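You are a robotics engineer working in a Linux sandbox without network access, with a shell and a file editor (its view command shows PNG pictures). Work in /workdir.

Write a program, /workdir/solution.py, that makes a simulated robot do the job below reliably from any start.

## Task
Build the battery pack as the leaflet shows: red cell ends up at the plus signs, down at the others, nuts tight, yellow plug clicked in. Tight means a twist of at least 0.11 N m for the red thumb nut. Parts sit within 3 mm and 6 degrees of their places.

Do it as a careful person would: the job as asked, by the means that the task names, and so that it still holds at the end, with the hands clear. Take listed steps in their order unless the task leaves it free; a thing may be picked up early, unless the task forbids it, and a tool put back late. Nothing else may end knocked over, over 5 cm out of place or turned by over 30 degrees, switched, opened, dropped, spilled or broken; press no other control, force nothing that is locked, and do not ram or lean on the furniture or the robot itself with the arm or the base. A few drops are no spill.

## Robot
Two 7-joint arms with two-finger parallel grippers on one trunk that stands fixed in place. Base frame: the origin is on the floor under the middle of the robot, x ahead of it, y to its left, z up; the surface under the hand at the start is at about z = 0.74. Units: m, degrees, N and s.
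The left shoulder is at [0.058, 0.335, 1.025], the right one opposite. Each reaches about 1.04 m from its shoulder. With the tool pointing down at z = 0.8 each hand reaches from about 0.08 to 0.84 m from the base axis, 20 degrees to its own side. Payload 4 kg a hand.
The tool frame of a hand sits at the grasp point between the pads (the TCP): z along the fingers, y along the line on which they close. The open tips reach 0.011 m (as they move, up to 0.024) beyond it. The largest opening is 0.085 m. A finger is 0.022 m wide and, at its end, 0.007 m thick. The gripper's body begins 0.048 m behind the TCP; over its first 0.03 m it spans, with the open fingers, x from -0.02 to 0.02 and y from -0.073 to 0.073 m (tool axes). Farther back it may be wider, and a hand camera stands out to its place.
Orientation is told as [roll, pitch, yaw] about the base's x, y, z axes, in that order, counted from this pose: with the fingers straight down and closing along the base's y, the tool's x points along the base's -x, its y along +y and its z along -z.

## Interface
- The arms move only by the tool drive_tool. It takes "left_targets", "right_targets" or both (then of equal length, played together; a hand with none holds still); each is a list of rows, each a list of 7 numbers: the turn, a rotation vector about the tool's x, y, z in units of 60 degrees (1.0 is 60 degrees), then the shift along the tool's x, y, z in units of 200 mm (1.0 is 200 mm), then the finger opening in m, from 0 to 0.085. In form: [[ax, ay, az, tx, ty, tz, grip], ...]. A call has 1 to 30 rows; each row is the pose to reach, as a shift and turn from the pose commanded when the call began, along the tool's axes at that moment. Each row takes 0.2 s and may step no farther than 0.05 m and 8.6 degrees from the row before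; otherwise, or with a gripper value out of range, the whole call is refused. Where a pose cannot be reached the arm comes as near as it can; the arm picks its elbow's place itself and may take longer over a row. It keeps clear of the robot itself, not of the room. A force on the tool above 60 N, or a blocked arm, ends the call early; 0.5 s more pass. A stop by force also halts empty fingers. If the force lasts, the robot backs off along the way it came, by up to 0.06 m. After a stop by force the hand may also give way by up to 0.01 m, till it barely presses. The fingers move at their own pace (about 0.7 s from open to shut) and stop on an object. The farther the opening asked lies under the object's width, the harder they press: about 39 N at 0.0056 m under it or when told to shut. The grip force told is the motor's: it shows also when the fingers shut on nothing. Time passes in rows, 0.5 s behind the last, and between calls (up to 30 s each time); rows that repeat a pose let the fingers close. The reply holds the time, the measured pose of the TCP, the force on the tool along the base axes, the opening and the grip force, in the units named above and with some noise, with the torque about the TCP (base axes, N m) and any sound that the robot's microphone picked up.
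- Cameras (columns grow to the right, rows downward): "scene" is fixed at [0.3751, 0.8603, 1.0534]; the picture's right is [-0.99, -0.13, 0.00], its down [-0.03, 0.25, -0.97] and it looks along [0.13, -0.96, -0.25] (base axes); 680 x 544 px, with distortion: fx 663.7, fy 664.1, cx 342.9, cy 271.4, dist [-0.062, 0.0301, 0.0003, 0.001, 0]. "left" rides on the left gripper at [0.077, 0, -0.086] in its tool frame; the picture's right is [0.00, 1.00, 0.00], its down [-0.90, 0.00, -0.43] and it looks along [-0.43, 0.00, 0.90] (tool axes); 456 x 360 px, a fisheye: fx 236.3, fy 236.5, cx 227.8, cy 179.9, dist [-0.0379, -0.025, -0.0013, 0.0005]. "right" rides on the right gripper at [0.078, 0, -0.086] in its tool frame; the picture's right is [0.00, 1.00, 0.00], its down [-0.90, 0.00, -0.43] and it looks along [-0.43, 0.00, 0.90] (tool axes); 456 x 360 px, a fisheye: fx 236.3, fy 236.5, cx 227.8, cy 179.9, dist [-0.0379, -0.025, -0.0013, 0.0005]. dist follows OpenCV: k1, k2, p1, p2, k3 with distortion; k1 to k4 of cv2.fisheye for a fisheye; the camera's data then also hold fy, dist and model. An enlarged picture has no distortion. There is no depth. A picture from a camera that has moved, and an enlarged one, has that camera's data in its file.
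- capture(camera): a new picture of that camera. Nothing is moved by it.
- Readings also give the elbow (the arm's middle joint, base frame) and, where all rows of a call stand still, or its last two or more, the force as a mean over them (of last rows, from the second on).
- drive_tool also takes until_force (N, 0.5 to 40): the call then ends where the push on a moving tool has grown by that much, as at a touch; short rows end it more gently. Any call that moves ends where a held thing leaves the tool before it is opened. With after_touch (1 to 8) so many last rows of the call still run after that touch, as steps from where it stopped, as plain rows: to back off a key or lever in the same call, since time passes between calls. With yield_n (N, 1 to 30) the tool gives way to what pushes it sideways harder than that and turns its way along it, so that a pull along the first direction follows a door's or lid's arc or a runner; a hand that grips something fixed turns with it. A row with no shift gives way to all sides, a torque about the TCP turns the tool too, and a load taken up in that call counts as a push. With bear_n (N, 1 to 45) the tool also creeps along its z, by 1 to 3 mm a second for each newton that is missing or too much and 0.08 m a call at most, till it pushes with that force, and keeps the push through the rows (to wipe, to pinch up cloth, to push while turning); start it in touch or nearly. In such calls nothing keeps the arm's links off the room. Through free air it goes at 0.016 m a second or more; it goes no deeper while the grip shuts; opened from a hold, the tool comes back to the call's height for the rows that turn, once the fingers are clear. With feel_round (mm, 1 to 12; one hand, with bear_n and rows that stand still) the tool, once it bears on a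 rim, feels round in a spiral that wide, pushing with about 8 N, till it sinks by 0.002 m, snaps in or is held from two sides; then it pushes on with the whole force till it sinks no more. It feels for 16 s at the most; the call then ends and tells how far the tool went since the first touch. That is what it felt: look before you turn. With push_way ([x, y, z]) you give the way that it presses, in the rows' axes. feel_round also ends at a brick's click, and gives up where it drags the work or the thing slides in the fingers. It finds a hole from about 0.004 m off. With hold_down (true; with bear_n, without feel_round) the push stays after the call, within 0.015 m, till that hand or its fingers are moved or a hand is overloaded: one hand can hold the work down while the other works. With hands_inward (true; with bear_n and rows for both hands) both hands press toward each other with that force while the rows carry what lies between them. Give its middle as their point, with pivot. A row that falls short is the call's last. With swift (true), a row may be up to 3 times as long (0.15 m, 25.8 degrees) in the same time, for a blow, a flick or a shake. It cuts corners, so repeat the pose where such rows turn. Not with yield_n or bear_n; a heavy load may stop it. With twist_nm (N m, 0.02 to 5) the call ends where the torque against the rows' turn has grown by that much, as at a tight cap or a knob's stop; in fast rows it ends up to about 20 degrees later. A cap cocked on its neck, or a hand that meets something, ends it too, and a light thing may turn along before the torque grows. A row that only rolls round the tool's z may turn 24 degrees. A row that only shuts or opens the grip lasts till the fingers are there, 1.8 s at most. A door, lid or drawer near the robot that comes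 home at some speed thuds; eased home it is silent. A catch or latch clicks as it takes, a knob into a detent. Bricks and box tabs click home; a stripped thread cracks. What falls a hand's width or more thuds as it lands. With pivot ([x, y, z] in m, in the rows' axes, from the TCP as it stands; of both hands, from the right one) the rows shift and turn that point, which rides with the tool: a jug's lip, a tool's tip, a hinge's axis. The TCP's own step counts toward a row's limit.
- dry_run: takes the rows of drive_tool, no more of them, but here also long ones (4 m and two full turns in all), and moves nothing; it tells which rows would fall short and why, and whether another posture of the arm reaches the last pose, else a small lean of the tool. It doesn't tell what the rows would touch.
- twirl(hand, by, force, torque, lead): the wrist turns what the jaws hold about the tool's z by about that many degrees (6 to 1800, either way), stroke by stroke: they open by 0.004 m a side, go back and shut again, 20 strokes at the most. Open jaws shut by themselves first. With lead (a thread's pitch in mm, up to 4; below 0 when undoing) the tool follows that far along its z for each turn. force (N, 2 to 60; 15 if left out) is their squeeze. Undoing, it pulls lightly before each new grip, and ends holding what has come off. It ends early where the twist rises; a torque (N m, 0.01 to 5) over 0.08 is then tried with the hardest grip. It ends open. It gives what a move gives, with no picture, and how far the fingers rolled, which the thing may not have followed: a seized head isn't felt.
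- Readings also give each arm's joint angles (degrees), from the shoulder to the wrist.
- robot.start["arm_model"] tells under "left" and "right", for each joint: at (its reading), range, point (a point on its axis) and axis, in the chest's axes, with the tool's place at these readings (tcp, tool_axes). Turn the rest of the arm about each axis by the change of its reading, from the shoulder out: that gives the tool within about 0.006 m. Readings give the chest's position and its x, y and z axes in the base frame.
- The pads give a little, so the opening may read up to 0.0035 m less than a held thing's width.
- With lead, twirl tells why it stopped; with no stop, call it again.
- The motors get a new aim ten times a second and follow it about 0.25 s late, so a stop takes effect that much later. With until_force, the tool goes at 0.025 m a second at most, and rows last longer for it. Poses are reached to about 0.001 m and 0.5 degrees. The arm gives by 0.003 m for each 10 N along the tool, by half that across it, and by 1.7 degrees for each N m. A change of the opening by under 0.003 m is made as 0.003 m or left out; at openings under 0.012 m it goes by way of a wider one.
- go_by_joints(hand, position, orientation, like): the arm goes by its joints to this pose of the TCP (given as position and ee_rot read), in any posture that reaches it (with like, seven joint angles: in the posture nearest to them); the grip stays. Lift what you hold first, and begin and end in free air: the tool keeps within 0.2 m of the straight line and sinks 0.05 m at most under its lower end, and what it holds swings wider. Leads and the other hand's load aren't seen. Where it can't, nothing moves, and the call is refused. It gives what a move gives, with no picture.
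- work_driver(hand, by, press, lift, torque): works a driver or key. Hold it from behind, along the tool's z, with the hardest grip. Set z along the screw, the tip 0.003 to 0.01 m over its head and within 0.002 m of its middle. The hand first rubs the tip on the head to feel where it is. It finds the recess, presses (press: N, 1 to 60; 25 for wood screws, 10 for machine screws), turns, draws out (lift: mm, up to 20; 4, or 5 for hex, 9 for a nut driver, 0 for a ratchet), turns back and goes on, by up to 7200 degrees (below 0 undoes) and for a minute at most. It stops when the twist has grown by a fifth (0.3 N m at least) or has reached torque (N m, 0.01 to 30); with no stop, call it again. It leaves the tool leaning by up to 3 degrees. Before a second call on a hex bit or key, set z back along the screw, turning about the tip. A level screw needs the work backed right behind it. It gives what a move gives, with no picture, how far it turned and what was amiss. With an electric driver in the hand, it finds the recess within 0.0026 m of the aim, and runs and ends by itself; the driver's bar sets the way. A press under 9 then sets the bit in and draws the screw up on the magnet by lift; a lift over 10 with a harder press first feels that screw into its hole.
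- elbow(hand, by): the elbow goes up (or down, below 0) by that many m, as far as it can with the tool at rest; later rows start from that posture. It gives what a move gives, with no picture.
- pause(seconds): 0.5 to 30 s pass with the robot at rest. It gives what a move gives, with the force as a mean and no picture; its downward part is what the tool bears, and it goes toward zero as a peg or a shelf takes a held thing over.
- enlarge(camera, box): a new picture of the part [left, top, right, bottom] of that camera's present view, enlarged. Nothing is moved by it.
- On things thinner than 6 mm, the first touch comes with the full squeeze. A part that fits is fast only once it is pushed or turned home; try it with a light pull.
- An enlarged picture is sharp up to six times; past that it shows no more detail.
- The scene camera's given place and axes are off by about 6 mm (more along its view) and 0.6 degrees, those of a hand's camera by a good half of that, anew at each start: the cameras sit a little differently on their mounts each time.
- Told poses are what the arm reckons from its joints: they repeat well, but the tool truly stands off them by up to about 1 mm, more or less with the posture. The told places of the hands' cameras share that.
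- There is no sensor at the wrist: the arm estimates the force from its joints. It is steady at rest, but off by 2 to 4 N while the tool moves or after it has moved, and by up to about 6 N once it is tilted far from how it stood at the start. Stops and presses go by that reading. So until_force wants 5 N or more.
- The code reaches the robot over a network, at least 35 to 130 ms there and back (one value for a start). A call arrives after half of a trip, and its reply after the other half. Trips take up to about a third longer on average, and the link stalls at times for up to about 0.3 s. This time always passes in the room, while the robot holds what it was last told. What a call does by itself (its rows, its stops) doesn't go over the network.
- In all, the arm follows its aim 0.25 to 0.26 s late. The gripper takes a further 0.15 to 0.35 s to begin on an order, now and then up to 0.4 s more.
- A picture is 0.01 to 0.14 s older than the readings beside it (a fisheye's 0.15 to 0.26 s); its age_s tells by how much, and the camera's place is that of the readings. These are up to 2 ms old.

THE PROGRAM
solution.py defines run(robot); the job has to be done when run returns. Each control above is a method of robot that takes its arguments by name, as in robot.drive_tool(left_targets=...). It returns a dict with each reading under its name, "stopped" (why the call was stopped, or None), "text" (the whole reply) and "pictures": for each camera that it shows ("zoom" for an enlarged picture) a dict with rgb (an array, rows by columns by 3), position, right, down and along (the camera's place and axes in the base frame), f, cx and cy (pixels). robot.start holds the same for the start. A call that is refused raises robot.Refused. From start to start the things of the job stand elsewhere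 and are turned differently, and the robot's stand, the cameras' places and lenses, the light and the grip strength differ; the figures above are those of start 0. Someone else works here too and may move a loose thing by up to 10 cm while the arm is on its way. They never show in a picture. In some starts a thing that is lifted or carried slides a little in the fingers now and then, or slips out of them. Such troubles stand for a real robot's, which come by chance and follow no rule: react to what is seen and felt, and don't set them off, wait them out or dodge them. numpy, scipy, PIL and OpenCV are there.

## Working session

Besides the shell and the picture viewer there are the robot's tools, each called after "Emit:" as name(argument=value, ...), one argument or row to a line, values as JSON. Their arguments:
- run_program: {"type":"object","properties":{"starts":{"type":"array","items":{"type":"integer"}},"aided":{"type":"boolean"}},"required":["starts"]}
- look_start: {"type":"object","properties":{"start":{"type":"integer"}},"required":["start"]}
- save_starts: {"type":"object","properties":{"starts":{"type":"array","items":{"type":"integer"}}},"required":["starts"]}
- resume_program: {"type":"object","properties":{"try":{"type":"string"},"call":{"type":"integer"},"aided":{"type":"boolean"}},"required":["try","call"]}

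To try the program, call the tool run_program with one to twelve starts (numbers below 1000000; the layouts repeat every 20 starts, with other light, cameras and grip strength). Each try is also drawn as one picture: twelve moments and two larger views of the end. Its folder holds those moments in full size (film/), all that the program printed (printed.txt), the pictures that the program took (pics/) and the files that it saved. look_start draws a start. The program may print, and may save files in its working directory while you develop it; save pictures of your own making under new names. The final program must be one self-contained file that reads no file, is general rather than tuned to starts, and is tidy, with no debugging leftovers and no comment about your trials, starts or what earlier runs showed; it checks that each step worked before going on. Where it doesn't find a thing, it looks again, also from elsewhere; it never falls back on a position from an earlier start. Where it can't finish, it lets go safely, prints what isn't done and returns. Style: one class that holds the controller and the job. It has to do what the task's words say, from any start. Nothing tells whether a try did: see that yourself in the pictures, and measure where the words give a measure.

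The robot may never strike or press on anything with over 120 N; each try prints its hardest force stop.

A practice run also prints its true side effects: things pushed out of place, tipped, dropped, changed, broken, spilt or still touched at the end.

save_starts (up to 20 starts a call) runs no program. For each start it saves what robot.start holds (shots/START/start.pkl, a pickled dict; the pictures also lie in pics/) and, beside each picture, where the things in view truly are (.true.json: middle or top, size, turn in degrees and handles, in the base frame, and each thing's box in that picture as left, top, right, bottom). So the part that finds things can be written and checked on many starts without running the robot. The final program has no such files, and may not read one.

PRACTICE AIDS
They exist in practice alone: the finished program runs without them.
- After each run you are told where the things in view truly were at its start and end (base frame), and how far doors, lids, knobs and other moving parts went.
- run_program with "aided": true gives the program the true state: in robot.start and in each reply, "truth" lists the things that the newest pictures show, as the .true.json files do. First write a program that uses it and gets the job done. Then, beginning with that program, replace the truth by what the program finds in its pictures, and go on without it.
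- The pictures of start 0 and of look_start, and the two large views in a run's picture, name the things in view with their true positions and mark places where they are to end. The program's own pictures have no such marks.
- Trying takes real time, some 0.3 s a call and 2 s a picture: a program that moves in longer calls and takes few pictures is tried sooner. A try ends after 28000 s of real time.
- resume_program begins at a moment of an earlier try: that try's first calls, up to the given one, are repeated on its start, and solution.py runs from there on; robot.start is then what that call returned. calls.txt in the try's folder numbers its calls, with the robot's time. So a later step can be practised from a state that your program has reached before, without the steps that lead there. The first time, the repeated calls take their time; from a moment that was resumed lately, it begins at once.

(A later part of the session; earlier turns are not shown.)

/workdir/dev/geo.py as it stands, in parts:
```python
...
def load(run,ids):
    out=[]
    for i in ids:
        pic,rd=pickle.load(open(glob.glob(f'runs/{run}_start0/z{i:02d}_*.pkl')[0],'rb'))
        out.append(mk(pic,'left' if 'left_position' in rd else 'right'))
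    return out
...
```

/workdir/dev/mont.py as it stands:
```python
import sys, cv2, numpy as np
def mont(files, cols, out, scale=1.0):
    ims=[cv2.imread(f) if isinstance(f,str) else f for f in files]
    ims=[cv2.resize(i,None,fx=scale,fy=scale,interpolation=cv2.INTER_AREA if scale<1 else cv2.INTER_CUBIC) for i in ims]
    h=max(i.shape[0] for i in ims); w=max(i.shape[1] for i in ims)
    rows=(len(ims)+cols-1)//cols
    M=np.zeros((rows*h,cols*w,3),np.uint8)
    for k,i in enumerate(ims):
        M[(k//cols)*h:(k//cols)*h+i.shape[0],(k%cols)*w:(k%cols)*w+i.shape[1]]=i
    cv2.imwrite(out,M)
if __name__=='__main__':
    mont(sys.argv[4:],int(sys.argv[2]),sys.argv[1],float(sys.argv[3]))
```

View /workdir/dev/m.png

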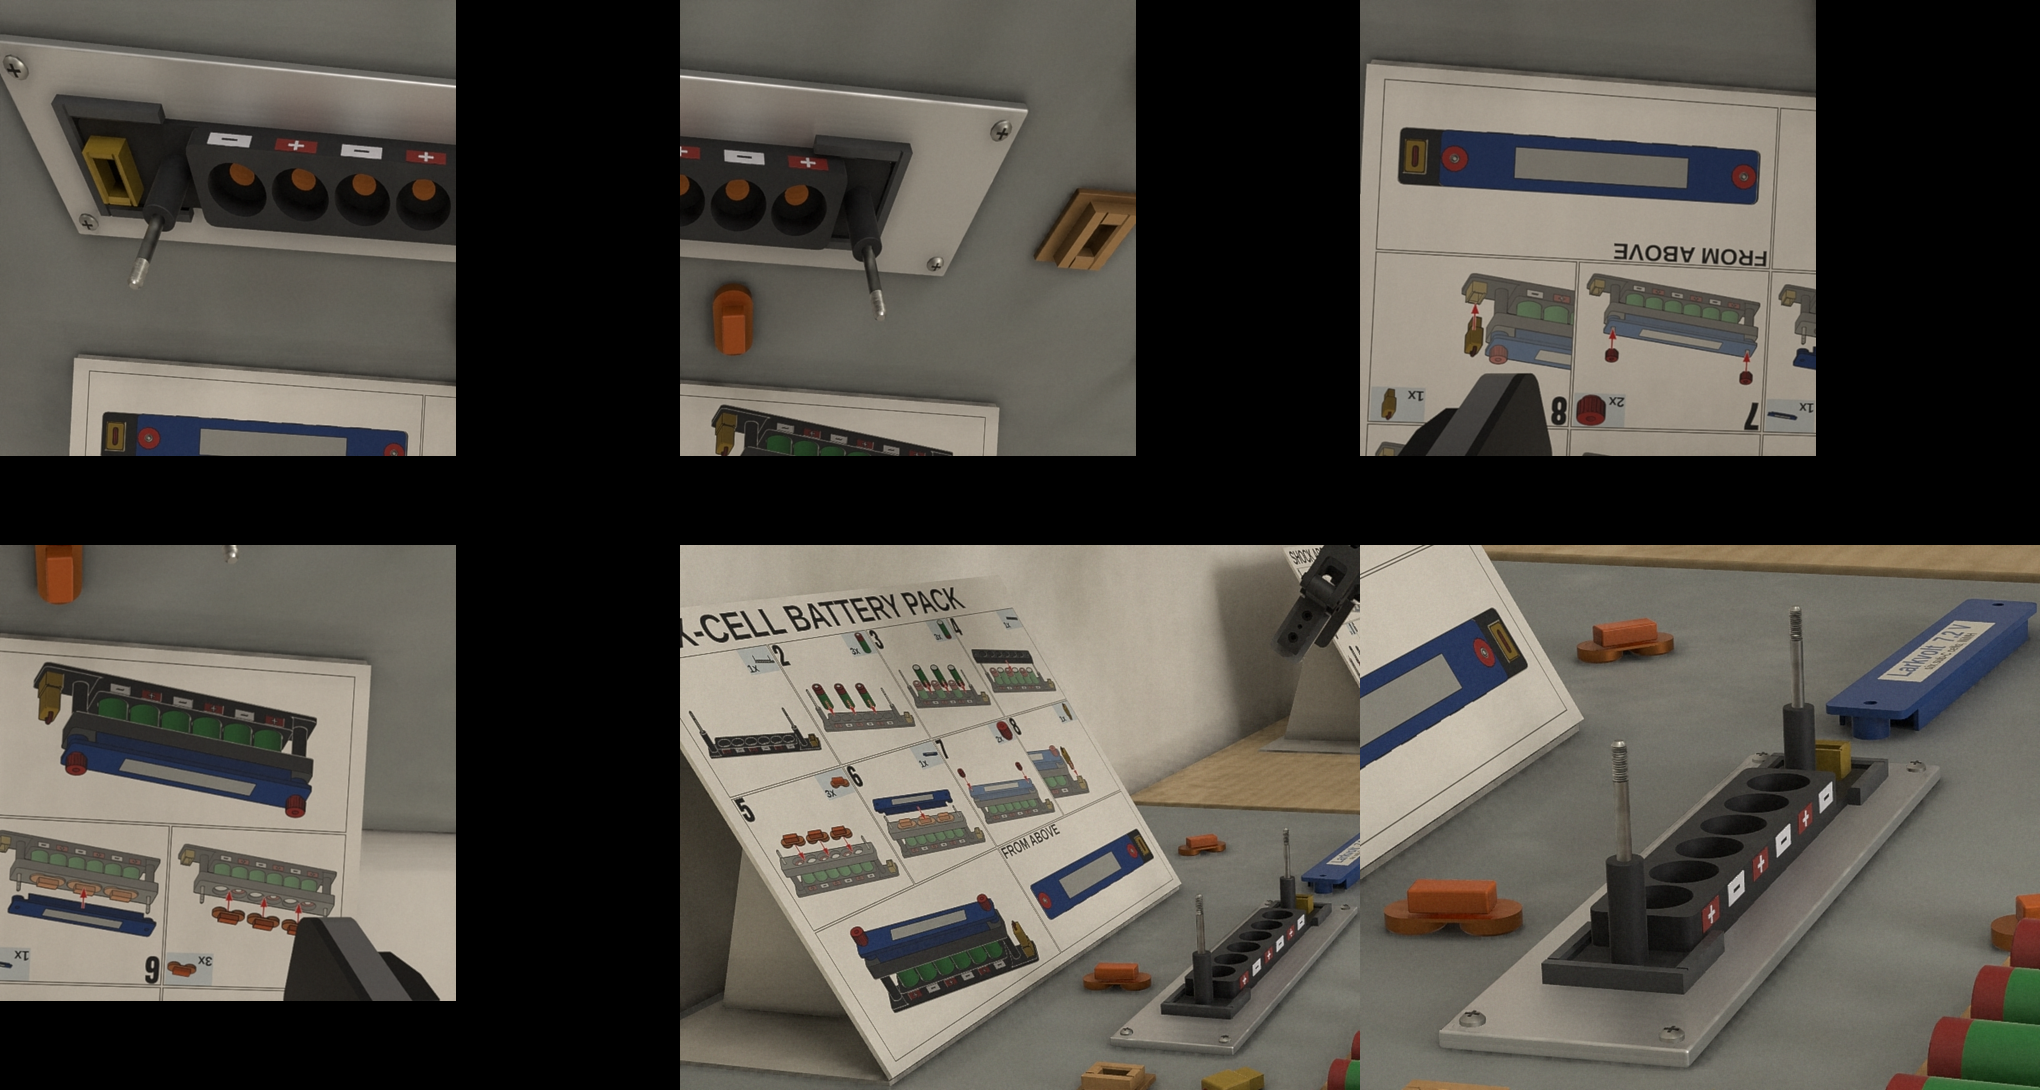

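```bash
cd /workdir && cat runs/005_start0/printed.txt | cut -c1-230 | head -70; head -5 runs/005_start0/calls.txt | cut -c1-300; tail -3 runs/005_start0/calls.txt | cut -c1-300
```

```text
 t 5.1 [0.6022, -0.0677, 0.8702] [-0.1, -0.2, -89.8] F [0.0, 2.2, -0.4] o 0.0853 0.1 j [16.7, 50.2, -19.7, 64.3, 16.3, 68.2, 54.3]
 t 7.2 [0.6021, -0.0686, 0.9697] [0.1, 0.3, -90.3] F [-0.1, 2.0, -1.6] o 0.0853 0.1 j [16.9, 45.3, -20.6, 55.0, 14.4, 81.6, 55.9]
 t 11.1 [0.6476, -0.0224, 0.8706] [-0.2, -0.1, 0.1] F [1.1, 1.8, -0.7] o 0.0853 0.0 j [16.9, 61.9, -35.2, 43.7, 31.2, 81.0, 139.3]
 t 13.9 [0.6335, -0.055, 0.8698] [0.2, 0.0, -44.7] F [0.5, 2.8, -2.6] o 0.0853 0.1 j [14.9, 56.0, -27.4, 54.3, 23.4, 74.0, 97.5]
 t 17.8 [0.5711, -0.0548, 0.8705] [-0.2, 0.1, -135.2] F [0.0, 3.6, -1.5] o 0.0853 0.0 j [24.2, 45.8, -7.5, 71.0, 5.7, 63.6, 12.8]
 t 20.6 [0.5569, -0.0227, 0.8691] [0.3, -0.2, 179.9] F [-1.1, 2.8, -3.7] o 0.0853 0.1 j [33.6, 46.1, 3.9, 69.9, -2.9, 64.4, -29.8]
 t 24.5 [0.6023, 0.0216, 0.8707] [0.0, 0.1, 90.2] F [-1.6, 0.8, 0.6] o 0.0853 0.1 j [41.9, 55.8, 24.1, 51.7, -20.3, 75.9, -112.4]
 t 26.8 [0.6023, -0.0456, 0.9054] [-0.1, -25.0, 90.0] F [-0.3, 2.6, -1.6] o 0.0853 0.2 j [21.8, 42.8, 11.2, 75.7, -37.1, 61.0, -85.8]
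 t 31.6 [0.4982, -0.0225, 0.8687] [-0.2, 25.1, 179.6] F [0.0, 5.4, -0.3] o 0.0853 0.0 j [60.4, 33.0, 22.5, 106.3, 11.7, 24.5, -53.4]
 t 35.5 [0.5506, -0.0685, 0.8911] [19.7, -0.1, -89.8] F [-1.4, 2.7, 0.4] o 0.0853 0.0 j [26.2, 32.8, -11.7, 96.8, 29.2, 38.0, 34.0]
 t 41.4 [0.6023, 0.0218, 0.8703] [0.0, -0.2, 90.0] F [0.8, 1.2, 0.4] o 0.0853 0.1 j [24.0, 52.3, -13.2, 58.2, 11.2, 70.7, 54.0]
 t 43.5 [0.6029, 0.0224, 0.9693] [0.0, 0.3, 90.0] F [0.6, 0.8, 0.8] o 0.0853 0.1 j [24.2, 48.4, -14.0, 47.6, 10.2, 84.8, 55.5]
 t 47.5 [0.6472, -0.0221, 0.8698] [-0.1, 0.0, 0.1] F [-1.1, -0.2, 1.2] o 0.0853 0.1 j [24.0, 64.7, -27.8, 34.3, 25.0, 84.3, 140.6]
 t 50.2 [0.6341, 0.0083, 0.8711] [-0.1, -0.1, 45.0] F [1.7, -0.1, 0.5] o 0.0853 0.0 j [22.2, 58.5, -20.8, 46.4, 18.1, 77.3, 97.5]
 t 54.1 [0.5701, 0.0091, 0.8697] [0.0, 0.0, 134.6] F [1.2, -0.9, -0.2] o 0.0853 0.0 j [31.0, 48.5, -2.2, 65.0, 1.9, 66.6, 12.2]
 t 56.9 [0.5575, -0.0232, 0.87] [-0.3, -0.2, -179.8] F [1.1, 0.1, 0.6] o 0.0853 0.1 j [39.1, 49.6, 8.5, 62.7, -6.8, 68.5, -31.3]
 t 60.9 [0.6023, -0.0675, 0.8702] [-0.1, 0.1, -89.8] F [-1.2, 1.7, 0.7] o 0.0853 0.0 j [44.1, 60.7, 26.4, 41.1, -23.1, 81.8, -117.1]
 t 63.2 [0.6026, -0.0006, 0.9054] [0.3, -25.2, -90.1] F [0.0, -0.5, -0.7] o 0.0853 0.0 j [28.1, 44.8, 15.5, 72.3, -40.2, 61.8, -88.7]
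 t 68.0 [0.4978, -0.0229, 0.8687] [0.0, 25.0, 179.9] F [-0.1, 0.6, -0.1] o 0.0853 0.1 j [64.9, 36.5, 24.6, 99.7, 7.4, 29.1, -52.8]
 t 71.9 [0.5514, 0.0219, 0.891] [-20.1, 0.1, 90.2] F [-1.0, 1.1, 0.3] o 0.0853 0.1 j [33.9, 35.4, -7.3, 91.4, 26.4, 40.5, 32.2]
above t 77.4 [0.5191, -0.1704, 0.7744] [0.1, 0.1, -90.1] F [0.2, 3.1, -0.8] o 0.0 31.2 j [8.8, 45.0, -16.0, 97.5, 17.6, 39.8, 56.0]
   ! stopped in row 8 (right hand): the force on the tool changed by as much as was asked; the commanded pose now lies on the row's line, as far along as the tool got ["stopped in row 8 (right hand): the force on the tool changed 
touch t 79.6 [0.5194, -0.1702, 0.7639] [0.1, 0.1, -90.1] F [-1.2, 2.7, -0.1] o 0.0 31.5 j [9.1, 46.1, -15.6, 97.6, 18.0, 38.6, 55.6]
rest t 80.7 [0.5196, -0.1702, 0.7639] [0.1, 0.1, -90.1] F [-1.0, 2.7, -0.7] o 0.0 30.6 j [9.1, 46.1, -15.6, 97.7, 18.0, 38.5, 55.6]
above t 83.3 [0.5206, -0.1697, 0.7745] [-0.3, 0.0, -90.1] F [0.2, 1.9, -1.7] o 0.0119 0.1 j [8.7, 45.3, -16.3, 96.7, 17.5, 40.8, 56.1]
   ! stopped in row 8 (right hand): the force on the tool changed by as much as was asked; the commanded pose now lies on the row's line, as far along as the tool got ["stopped in row 8 (right hand): the force on the tool changed 
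touch t 85.5 [0.5207, -0.1692, 0.7643] [-0.4, 0.0, -90.1] F [-3.6, 2.0, -1.5] o 0.0119 0.0 j [9.0, 46.4, -15.9, 96.9, 17.9, 39.5, 55.8]
rest t 86.6 [0.5208, -0.1692, 0.7643] [-0.4, 0.0, -90.1] F [-3.2, 2.1, -2.0] o 0.0119 0.1 j [9.0, 46.4, -15.9, 96.8, 17.9, 39.5, 55.8]
above t 89.3 [0.52, -0.1696, 0.7748] [0.2, -0.2, -89.8] F [0.8, 0.5, -0.7] o 0.0221 0.0 j [9.1, 45.0, -16.0, 97.3, 18.1, 40.1, 55.7]
   ! stopped in row 8 (right hand): the force on the tool changed by as much as was asked; the commanded pose now lies on the row's line, as far along as the tool got ["stopped in row 8 (right hand): the force on the tool changed 
touch t 91.6 [0.5207, -0.1701, 0.7641] [0.1, -0.2, -89.8] F [-1.3, 2.0, -0.2] o 0.0221 0.1 j [9.3, 46.2, -15.6, 97.4, 18.5, 38.9, 55.4]
rest t 92.7 [0.5209, -0.1699, 0.7641] [0.2, -0.2, -89.8] F [-0.9, 2.5, -0.6] o 0.0221 0.0 j [9.3, 46.2, -15.6, 97.4, 18.5, 38.8, 55.4]
above t 95.3 [0.5208, -0.1702, 0.775] [-0.3, -0.3, -89.8] F [-2.1, 1.6, -0.6] o 0.036 0.1 j [8.8, 45.3, -16.3, 96.6, 18.0, 40.9, 55.9]
   ! stopped in row 9 (right hand): the force on the tool changed by as much as was asked; the commanded pose now lies on the row's line, as far along as the tool got ["stopped in row 9 (right hand): the force on the tool changed 
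touch t 97.7 [0.521, -0.1697, 0.763] [-0.2, -0.2, -89.8] F [-1.9, 2.6, 0.4] o 0.036 0.1 j [9.1, 46.6, -15.8, 96.9, 18.4, 39.4, 55.6]
rest t 98.8 [0.521, -0.1697, 0.763] [-0.2, -0.2, -89.8] F [-1.7, 2.9, 0.2] o 0.036 0.0 j [9.1, 46.6, -15.8, 96.9, 18.4, 39.4, 55.6]
above t 101.4 [0.5198, -0.1698, 0.7751] [0.1, 0.3, -90.3] F [-0.4, 1.7, -1.1] o 0.05 0.0 j [8.5, 45.1, -16.5, 97.4, 17.8, 39.9, 55.6]
   ! stopped in row 7 (right hand): the force on the tool changed by as much as was asked; the commanded pose now lies on the row's line, as far along as the tool got ["stopped in row 7 (right hand): the force on the tool changed 
touch t 103.4 [0.5194, -0.1696, 0.7669] [0.1, 0.3, -90.3] F [-1.0, 2.2, -0.8] o 0.05 0.0 j [8.7, 45.9, -16.1, 97.7, 18.2, 38.8, 55.3]
rest t 104.5 [0.5197, -0.1696, 0.767] [0.1, 0.3, -90.3] F [-0.9, 2.2, -0.8] o 0.05 0.1 j [8.7, 45.9, -16.1, 97.6, 18.1, 38.9, 55.3]
above t 107.2 [0.5207, -0.1701, 0.7752] [0.0, -0.2, -89.9] F [-0.6, 1.8, -2.3] o 0.0847 0.1 j [8.8, 45.2, -16.4, 96.9, 18.2, 40.6, 55.6]
   ! stopped in row 12 (right hand): the force on the tool changed by as much as was asked; the commanded pose now lies on the row's line, as far along as the tool got ["stopped in row 12 (right hand): the force on the tool change
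touch t 110.1 [0.5202, -0.1695, 0.7588] [-0.2, -0.2, -89.8] F [-3.6, 3.1, -0.6] o 0.0853 0.9 j [9.2, 47.0, -15.8, 97.2, 18.8, 38.7, 55.1]
rest t 111.2 [0.5203, -0.1695, 0.7589] [-0.1, -0.2, -89.8] F [-3.8, 3.2, -1.1] o 0.0853 0.5 j [9.3, 46.9, -15.7, 97.2, 18.8, 38.6, 55.1]
 t 113.8 [0.5004, -0.2507, 0.9502] [0.0, 44.7, -89.9] F [-1.6, 3.8, -0.8] o 0.0405 0.1 j [-50.4, 45.7, -55.2, 97.7, -10.4, 56.3, 100.2]
 t 117.4 [0.4612, 0.1634, 0.8271] [0.2, 0.0, -8.0] F [0.4, 0.5, 1.3] o 0.0326 0.1 j [-1.7, 39.3, -36.7, 105.4, 32.0, 46.1, 136.4]
 t 119.1 [0.4619, 0.1644, 0.7775] [0.2, 0.0, -8.0] F [0.9, 0.1, 2.4] o 0.0326 0.0 j [0.9, 44.3, -32.5, 107.3, 36.6, 39.3, 132.6]
grip t 120.5 [0.462, 0.1643, 0.7776] [0.2, 0.0, -8.0] F [0.8, -0.1, 2.4] o 0.0228 38.9 j [0.9, 44.2, -32.5, 107.4, 36.7, 39.3, 132.6]
 t 122.3 [0.4624, 0.1643, 0.858] [0.2, 0.0, -7.9] F [-0.9, 0.2, -1.1] o 0.0228 38.5 j [-3.8, 36.8, -39.6, 103.4, 29.8, 50.8, 138.3]
present t 132.2 [0.4796, 0.0234, 0.9034] [-0.1, -45.2, -90.3] F [-1.2, -0.6, -3.3] o 0.0224 39.3 j [9.8, 34.7, -2.5, 107.9, -64.2, 48.8, -51.9]
 t 134.4 [0.4796, -0.0549, 0.9545] [0.0, 45.1, -89.9] F [-2.0, 1.8, -0.2] o 0.0405 0.0 j [-28.4, 41.9, -56.5, 105.1, -16.0, 35.5, 86.5]
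 t 136.7 [0.4802, -0.019, 0.919] [0.0, 45.1, -89.9] F [-0.2, 3.3, -0.9] o 0.0405 0.1 j [-21.7, 46.0, -54.0, 105.9, -15.2, 28.2, 85.6]
grip t 138.3 [0.4801, -0.019, 0.9192] [-0.1, 45.1, -90.0] F [-0.3, 3.3, -1.1] o 0.0228 38.2 j [-21.7, 46.0, -54.0, 105.9, -15.3, 28.2, 85.6]
 t 138.3 [0.4799, 0.0236, 0.9032] [0.0, -45.2, -90.3] F [-0.1, -0.3, -1.5] o 0.0224 39.0 j [9.8, 34.7, -2.5, 107.9, -64.3, 48.8, -51.8]
let go t 139.7 [0.4802, -0.019, 0.919] [0.0, 45.1, -89.9] F [0.5, 3.2, -0.5] o 0.0228 38.4 j [-21.7, 45.9, -54.0, 105.9, -15.2, 28.2, 85.6]
 t 139.7 [0.4794, 0.0236, 0.9031] [0.0, -45.2, -90.3] F [0.2, -0.7, -1.1] o 0.0401 0.0 j [9.8, 34.7, -2.5, 108.0, -64.3, 48.7, -51.8]
 t 151.3 [0.6076, 0.0408, 0.8193] [0.0, 0.2, -95.0] F [0.3, 3.3, -2.7] o 0.0228 38.5 j [29.3, 60.9, -12.9, 49.2, 11.8, 70.8, 45.4]
down t 154.6 [0.608, 0.0412, 0.7982] [-0.1, 0.1, -95.0] F [-0.5, 1.7, 4.7] o 0.0228 38.6 j [29.4, 62.4, -12.7, 49.9, 12.0, 68.7, 45.2]
 t 155.7 [0.6081, 0.0413, 0.7982] [-0.1, 0.1, -95.0] F [-0.1, 1.8, 4.6] o 0.0228 38.3 j [29.4, 62.4, -12.7, 49.9, 12.0, 68.7, 45.2]
1 1.2 s drive_tool
2 5.1 s drive_tool
3 5.2 s enlarge
4 7.2 s drive_tool
5 7.3 s enlarge
94 157.3 s drive_tool
95 158.9 s drive_tool
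96 159.1 s enlarge
```

```bash
cd /workdir && python3 - <<'E'
import json,glob,cv2,numpy as np
rng={'copper link':(8,34),'red thumb nut':(-15,15),'yellow arming plug':(30,60),'plug rest':(20,45),'cell board':(22,45),'blue pack cover':(190,250),'green cell':(80,170)}
print(list(rng))
for s in range(20):
    row=[]
    for n,(a,b) in rng.items():
        H=[]
        for cam in('left','right'):
            im=cv2.imread(f'shots/{s}/pics/000_{cam}.png')[:,:,::-1].astype('float32')
            hsv=cv2.cvtColor(cv2.GaussianBlur(im,(0,0),0.7),cv2.COLOR_RGB2HSV)
            for t in json.load(open(f'shots/{s}/pics/000_{cam}.true.json'))['things']:
                if t['name']==n and 'box' in t:
                    l,tp,r,bt=t['box']; p=hsv[tp:bt+1,l:r+1].reshape(-1,3); h=(p[:,0]+60)%360-60
                    m=(h>a)&(h<b)&(p[:,1]>0.4)
                    if m.sum()>15: H.append(np.c_[h[m],p[m,1],p[m,2]])
        if H:
            H=np.vstack(H); row.append('%3d-%3d s%.2f v%3d'%(*np.percentile(H[:,0],[15,85]),np.median(H[:,1]),np.median(H[:,2])))
        else: row.append(' '*18)
    print('%2d'%s,'|'.join(row))
E
```

```text
['copper link', 'red thumb nut', 'yellow arming plug', 'plug rest', 'cell board', 'blue pack cover', 'green cell']
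 0  20- 23 s0.74 v109|  4-  8 s0.70 v106| 40- 41 s0.64 v116| 31- 32 s0.53 v109| 29- 34 s0.54 v 93|220-221 s0.54 v102| 95-120 s0.49 v 90
 1  20- 23 s0.71 v 86|  3-  5 s0.66 v103| 44- 47 s0.58 v108| 34- 37 s0.46 v 96|                  |217-219 s0.60 v 76|105-130 s0.46 v 87
 2  20- 22 s0.73 v115|  4-  6 s0.65 v113| 38- 41 s0.61 v127| 29- 31 s0.51 v119| 28- 34 s0.49 v 97|220-222 s0.54 v 95| 95-124 s0.47 v 96
 3  20- 23 s0.75 v115|  5- 10 s0.70 v 92| 39- 41 s0.62 v110| 30- 32 s0.54 v100| 29- 34 s0.56 v 78|218-219 s0.61 v 94| 96-120 s0.50 v 80
 4  19- 23 s0.71 v131|  3-  5 s0.69 v112| 37- 43 s0.59 v139| 28- 32 s0.52 v117|                  |219-220 s0.61 v120|100-126 s0.44 v100
 5  20- 23 s0.75 v103|  4-  8 s0.69 v103| 39- 42 s0.64 v105| 31- 33 s0.52 v 99| 30- 35 s0.52 v 84|219-221 s0.57 v 90| 95-123 s0.51 v 83
 6  20- 23 s0.70 v122|  3-  5 s0.66 v100| 43- 46 s0.60 v118|                  | 29- 34 s0.46 v 93|219-220 s0.63 v124|103-127 s0.47 v 98
 7  20- 24 s0.74 v108|  4-  6 s0.68 v 94| 41- 43 s0.62 v106|                  | 29- 35 s0.49 v 82|219-221 s0.58 v107| 98-124 s0.48 v 84
 8  20- 23 s0.74 v 92|  4-  8 s0.62 v 97| 40- 43 s0.60 v121|                  |                  |218-220 s0.60 v 80| 93-123 s0.49 v 89
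 9  20- 22 s0.71 v185|  4-  6 s0.56 v131| 39- 43 s0.54 v189|                  | 31- 36 s0.50 v158|219-221 s0.54 v153| 97-122 s0.45 v136
10  21- 24 s0.79 v 99|  4-  8 s0.72 v 93| 40- 44 s0.66 v 93| 31- 33 s0.53 v 90| 30- 35 s0.54 v 98|219-221 s0.54 v 80| 94-121 s0.49 v 75
11  19- 22 s0.74 v140|  5- 10 s0.69 v 97| 38- 41 s0.65 v116| 29- 32 s0.53 v101| 29- 35 s0.56 v 84|219-221 s0.53 v113| 93-118 s0.49 v 85
12  20- 23 s0.70 v110|  4-  7 s0.65 v 88| 43- 47 s0.60 v106| 32- 36 s0.48 v103| 32- 38 s0.48 v 85|217-222 s0.51 v 78| 99-127 s0.49 v 86
13  19- 21 s0.73 v 97|  3-  6 s0.65 v 79| 39- 43 s0.62 v 95|                  |                  |219-221 s0.59 v 84| 96-126 s0.47 v 74
14  21- 23 s0.71 v146|  3-  5 s0.62 v136| 43- 46 s0.58 v166|                  | 33- 38 s0.46 v143|218-220 s0.56 v127|102-126 s0.47 v146
15  21- 24 s0.72 v112|  2-  4 s0.61 v109| 44- 48 s0.58 v125|                  |                  |218-219 s0.63 v109|110-132 s0.48 v102
16  21- 25 s0.74 v 89|  3-  4 s0.69 v 92| 44- 47 s0.58 v 97| 32- 34 s0.46 v 85| 31- 36 s0.47 v 75|218-221 s0.59 v 85|104-128 s0.50 v 81
17  21- 25 s0.76 v107|  4-  8 s0.68 v 97| 36- 42 s0.65 v104|                  |                  |218-221 s0.52 v 94| 94-121 s0.50 v 77
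18  20- 25 s0.74 v112|  4-  7 s0.69 v 96| 40- 43 s0.63 v115| 30- 32 s0.51 v 89|                  |217-220 s0.58 v 91| 95-123 s0.50 v 82
19  20- 24 s0.73 v119|  4-  8 s0.69 v101| 41- 43 s0.61 v107| 31- 33 s0.51 v100| 30- 35 s0.53 v 86|218-220 s0.55 v107| 96-121 s0.48 v 88
```

```bash
cd /workdir && python3 - <<'E'
import json,glob,cv2,numpy as np
rng={'copper link':(8,34),'red thumb nut':(-15,15),'yellow arming plug':(33,65),'plug rest':(20,45),'cell board':(22,45),'blue pack cover':(190,250),'green cell':(80,170)}
print(list(rng))
for s in range(20):
  for cam in('left','right'):
    row=[]
    im=cv2.imread(f'shots/{s}/pics/000_{cam}.png')[:,:,::-1].astype('float32')
    med=np.median(im[40:200,100:356].reshape(-1,3),0)
    hsv=cv2.cvtColor(cv2.GaussianBlur(im*(110/med).astype('float32'),(0,0),0.7),cv2.COLOR_RGB2HSV)
    for n,(a,b) in rng.items():
        H=[]
        for t in json.load(open(f'shots/{s}/pics/000_{cam}.true.json'))['things']:
                if t['name']==n and 'box' in t:
                    l,tp,r,bt=t['box']; p=hsv[tp:bt+1,l:r+1].reshape(-1,3); h=(p[:,0]+60)%360-60
                    m=(h>a)&(h<b)&(p[:,1]>0.35)
                    if m.sum()>15: H.append(np.c_[h[m],p[m,1],p[m,2]])
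        if H:
            H=np.vstack(H); row.append('%3d-%3d s%.2f v%3d'%(*np.percentile(H[:,0],[15,85]),np.median(H[:,1]),np.median(H[:,2])))
        else: row.append(' '*18)
    if cam=='left' or s<4: print('%2d'%s,'|'.join(row),med)
E
```

```text
['copper link', 'red thumb nut', 'yellow arming plug', 'plug rest', 'cell board', 'blue pack cover', 'green cell']
 0  19- 22 s0.74 v 85|  2-  4 s0.71 v 99| 41- 43 s0.61 v107| 30- 32 s0.48 v102| 30- 34 s0.48 v 84|                  |105-128 s0.49 v 88 [117. 113. 103.]
 0  19- 22 s0.70 v115|  3-  4 s0.56 v 95| 40- 42 s0.55 v121| 29- 31 s0.46 v 97| 27- 35 s0.46 v101|222-223 s0.58 v100| 94-126 s0.46 v 79 [124. 121. 112.]
 1  19- 21 s0.68 v 82|  1-  3 s0.68 v104| 41- 42 s0.60 v111| 30- 31 s0.46 v101|                  |219-221 s0.60 v 74|115-131 s0.43 v 90 [110. 117. 112.]
 1  18- 21 s0.71 v105|  0-  1 s0.51 v112| 40- 42 s0.54 v123| 29- 31 s0.45 v 95|                  |221-223 s0.60 v 95| 95-129 s0.42 v 69 [90. 93. 88.]
 2  19- 22 s0.69 v 88|  2-  4 s0.65 v101| 41- 43 s0.59 v114| 30- 31 s0.47 v110| 28- 34 s0.45 v 87|                  |102-129 s0.47 v 94 [122. 119. 114.]
 2  20- 22 s0.71 v119|  2-  3 s0.55 v116| 40- 42 s0.57 v133| 30- 32 s0.46 v104| 27- 36 s0.45 v 99|221-223 s0.58 v107| 91-126 s0.47 v 84 [110. 104.  96.]
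 3  19- 22 s0.67 v 92|  2-  4 s0.68 v 99| 41- 43 s0.59 v119| 30- 32 s0.47 v110| 28- 34 s0.49 v 81|                  |103-130 s0.50 v 90 [103.  98.  87.]
 3  19- 23 s0.72 v108|  2-  6 s0.56 v 74| 40- 42 s0.51 v 88| 30- 31 s0.45 v 82| 27- 32 s0.47 v 91|220-222 s0.64 v 93|103-127 s0.49 v 64 [125. 121. 110.]
 4  19- 21 s0.74 v 90|  1-  3 s0.69 v 96| 40- 42 s0.58 v119| 29- 31 s0.47 v102|                  |                  |108-130 s0.43 v 93 [127. 120. 112.]
 5  19- 21 s0.74 v 97|  2-  4 s0.67 v111| 40- 43 s0.61 v111| 30- 32 s0.47 v110| 29- 34 s0.47 v 88|                  |106-129 s0.51 v 93 [103. 101.  93.]
 6  19- 22 s0.62 v 76|  2-  3 s0.64 v 84| 41- 42 s0.63 v106|                  | 28- 33 s0.45 v 84|                  |105-130 s0.41 v 94 [122. 124. 119.]
 7  20- 22 s0.72 v 89|  3-  4 s0.67 v 99| 42- 43 s0.62 v110|                  | 29- 33 s0.46 v 85|221-222 s0.58 v 85|101-128 s0.48 v 92 [102. 102.  96.]
 8  14- 21 s0.63 v 95| -7-  1 s0.60 v105| 41- 44 s0.53 v138|                  |                  |                  |132-140 s0.52 v114 [100.  96.  77.]
 9  13- 16 s0.60 v449|                  |                  |                  | 22- 29 s0.57 v431|229-233 s0.41 v331| 91-110 s0.43 v355 [41. 49. 48.]
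10  19- 21 s0.76 v 74|  2-  3 s0.70 v105| 41- 43 s0.65 v108| 30- 31 s0.49 v 96|                  |                  |101-130 s0.44 v 86 [94. 94. 85.]
11  19- 22 s0.69 v 95|  2-  4 s0.68 v100| 42- 43 s0.61 v119| 30- 32 s0.47 v 97| 29- 35 s0.50 v 82|                  |101-128 s0.48 v 91 [106. 101.  91.]
12  17- 21 s0.64 v105| -2-  2 s0.63 v109| 43- 44 s0.58 v130| 30- 31 s0.42 v122| 30- 34 s0.42 v 99|222-224 s0.51 v 92|121-135 s0.52 v109 [88. 89. 78.]
13  18- 20 s0.57 v 93|  2-  3 s0.65 v 95| 41- 42 s0.62 v114|                  |                  |                  |100-128 s0.47 v 90 [90. 91. 88.]
14  14- 16 s0.63 v394|                  |                  |                  | 22- 31 s0.57 v408|229-232 s0.41 v273| 89-108 s0.45 v345 [40. 51. 52.]
15  17- 19 s0.60 v 76|  1-  3 s0.61 v 92| 40- 42 s0.60 v103|                  |                  |                  |103-129 s0.46 v 84 [130. 141. 140.]
16  19- 21 s0.72 v 97|  2-  3 s0.66 v108| 41- 43 s0.60 v112| 29- 31 s0.46 v105| 28- 33 s0.47 v 88|221-224 s0.56 v 82|103-129 s0.47 v 97 [95. 98. 95.]
17  20- 22 s0.74 v104|  3-  4 s0.69 v115| 38- 43 s0.62 v117|                  |                  |221-223 s0.50 v 84|102-129 s0.49 v 94 [95. 90. 84.]
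18  20- 22 s0.69 v100|  2-  4 s0.66 v 97| 42- 43 s0.61 v117| 30- 32 s0.47 v 96|                  |221-223 s0.53 v 95|101-129 s0.50 v 89 [108. 104.  98.]
19  18- 21 s0.63 v 90|  2-  3 s0.69 v103| 41- 43 s0.62 v107| 29- 31 s0.47 v101| 29- 34 s0.49 v 84|                  |102-128 s0.47 v 91 [108. 107.  99.]
```

```bash
cd /workdir && python3 - <<'E'
import pickle,numpy as np
for s in range(0,20,2):
    d=pickle.load(open(f'shots/{s}/start.pkl','rb'))
    m=d['arm_model']['left']
    print(s,d['chest position'],d['chest axes'][0],d['left_position'],d['right_position'],d['left_ee_rot'], d['pictures']['right']['f'])
print(m)
E
python3 dev/mont.py dev/m.png 4 0.9 $(ls runs/005_start0/pics/*zoom.png | tail -7)
```

```text
0 [0.0, -0.0, 1.0248] [1.0, -0.0003, 0.0] [0.5417, 0.3164, 0.9859] [0.5141, -0.1763, 0.9975] [0.0, 0.0, 0.0] 236.3
2 [0.0, 0.0002, 1.025] [1.0, -0.0002, 0.0] [0.4922, 0.2301, 1.0546] [0.4348, -0.1496, 1.0731] [0.0, 0.0, 0.1] 236.3
4 [-0.0001, -0.0001, 1.0249] [1.0, 0.0, 0.0] [0.4718, 0.2693, 1.0239] [0.4481, -0.1052, 1.0548] [0.0, 0.0, 0.1] 236.3
6 [0.0001, 0.0001, 1.0249] [1.0, 0.0, 0.0] [0.5199, 0.4138, 1.0468] [0.5359, -0.0931, 0.985] [0.0, 0.0, 0.0] 236.3
8 [0.0001, -0.0002, 1.0248] [1.0, 0.0, 0.0] [0.42, 0.1884, 1.0746] [0.5248, -0.1401, 1.0204] [0.0, 0.0, 0.1] 236.3
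10 [-0.0001, -0.0, 1.0247] [1.0, -0.0004, 0.0] [0.534, 0.3554, 0.9851] [0.3737, -0.0421, 1.0415] [0.0, 0.0, -0.1] 236.3
12 [-0.0001, -0.0, 1.0248] [1.0, 0.0003, 0.0] [0.516, 0.1702, 1.0368] [0.4924, -0.23, 1.0527] [0.0, 0.0, 0.0] 236.3
14 [-0.0001, 0.0001, 1.0248] [1.0, -0.0001, 0.0] [0.4258, 0.1738, 1.0829] [0.4354, -0.1477, 1.0631] [-0.1, -0.1, 0.0] 236.3
16 [-0.0, 0.0001, 1.0249] [1.0, 0.0001, 0.0] [0.5202, 0.1566, 1.0278] [0.4867, -0.2423, 1.0247] [0.0, 0.0, 0.0] 236.3
18 [0.0, -0.0001, 1.0248] [1.0, -0.0003, 0.0] [0.501, 0.2112, 1.0441] [0.5145, -0.1742, 0.9956] [0.0, -0.1, -0.1] 236.3
{'at': [-12.59, 26.5, -43.74, 80.13, 18.26, 80.48, 148.98], 'range': [[-175.0, 175.0], [-126.0, 126.0], [-175.0, 175.0], [2.0, 145.0], [-175.0, 175.0], [-117.0, 117.0], [-175.0, 175.0]], 'point': [[0.06, 0.33, -0.1284], [0.0588, 0.3352, 0.0], [0.1491, 0.3619, 0.1883], [0.2379, 0.3771, 0.3785], [0.4111, 0.2656, 0.3462], [0.5005, 0.2115, 0.3288], [0.5006, 0.2113, 0.1614]], 'axis': [[0.0, 0.0, -1.0], [-0.218, 0.9759, 0.0], [0.4355, 0.0973, 0.8949], [0.4463, 0.84, -0.3085], [0.8449, -0.5092, -0.1643], [0.5163, 0.8564, 0.0006], [0.0013, -0.0001, -1.0]], 'slides': [False, False, False, False, False, False, False], 'tcp': [0.5008, 0.2113, 0.0193], 'tool_axes': [[-1.0, 0.0011, -0.0013], [0.0011, 1.0, -0.0001], [0.0013, -0.0001, -1.0]]}
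```

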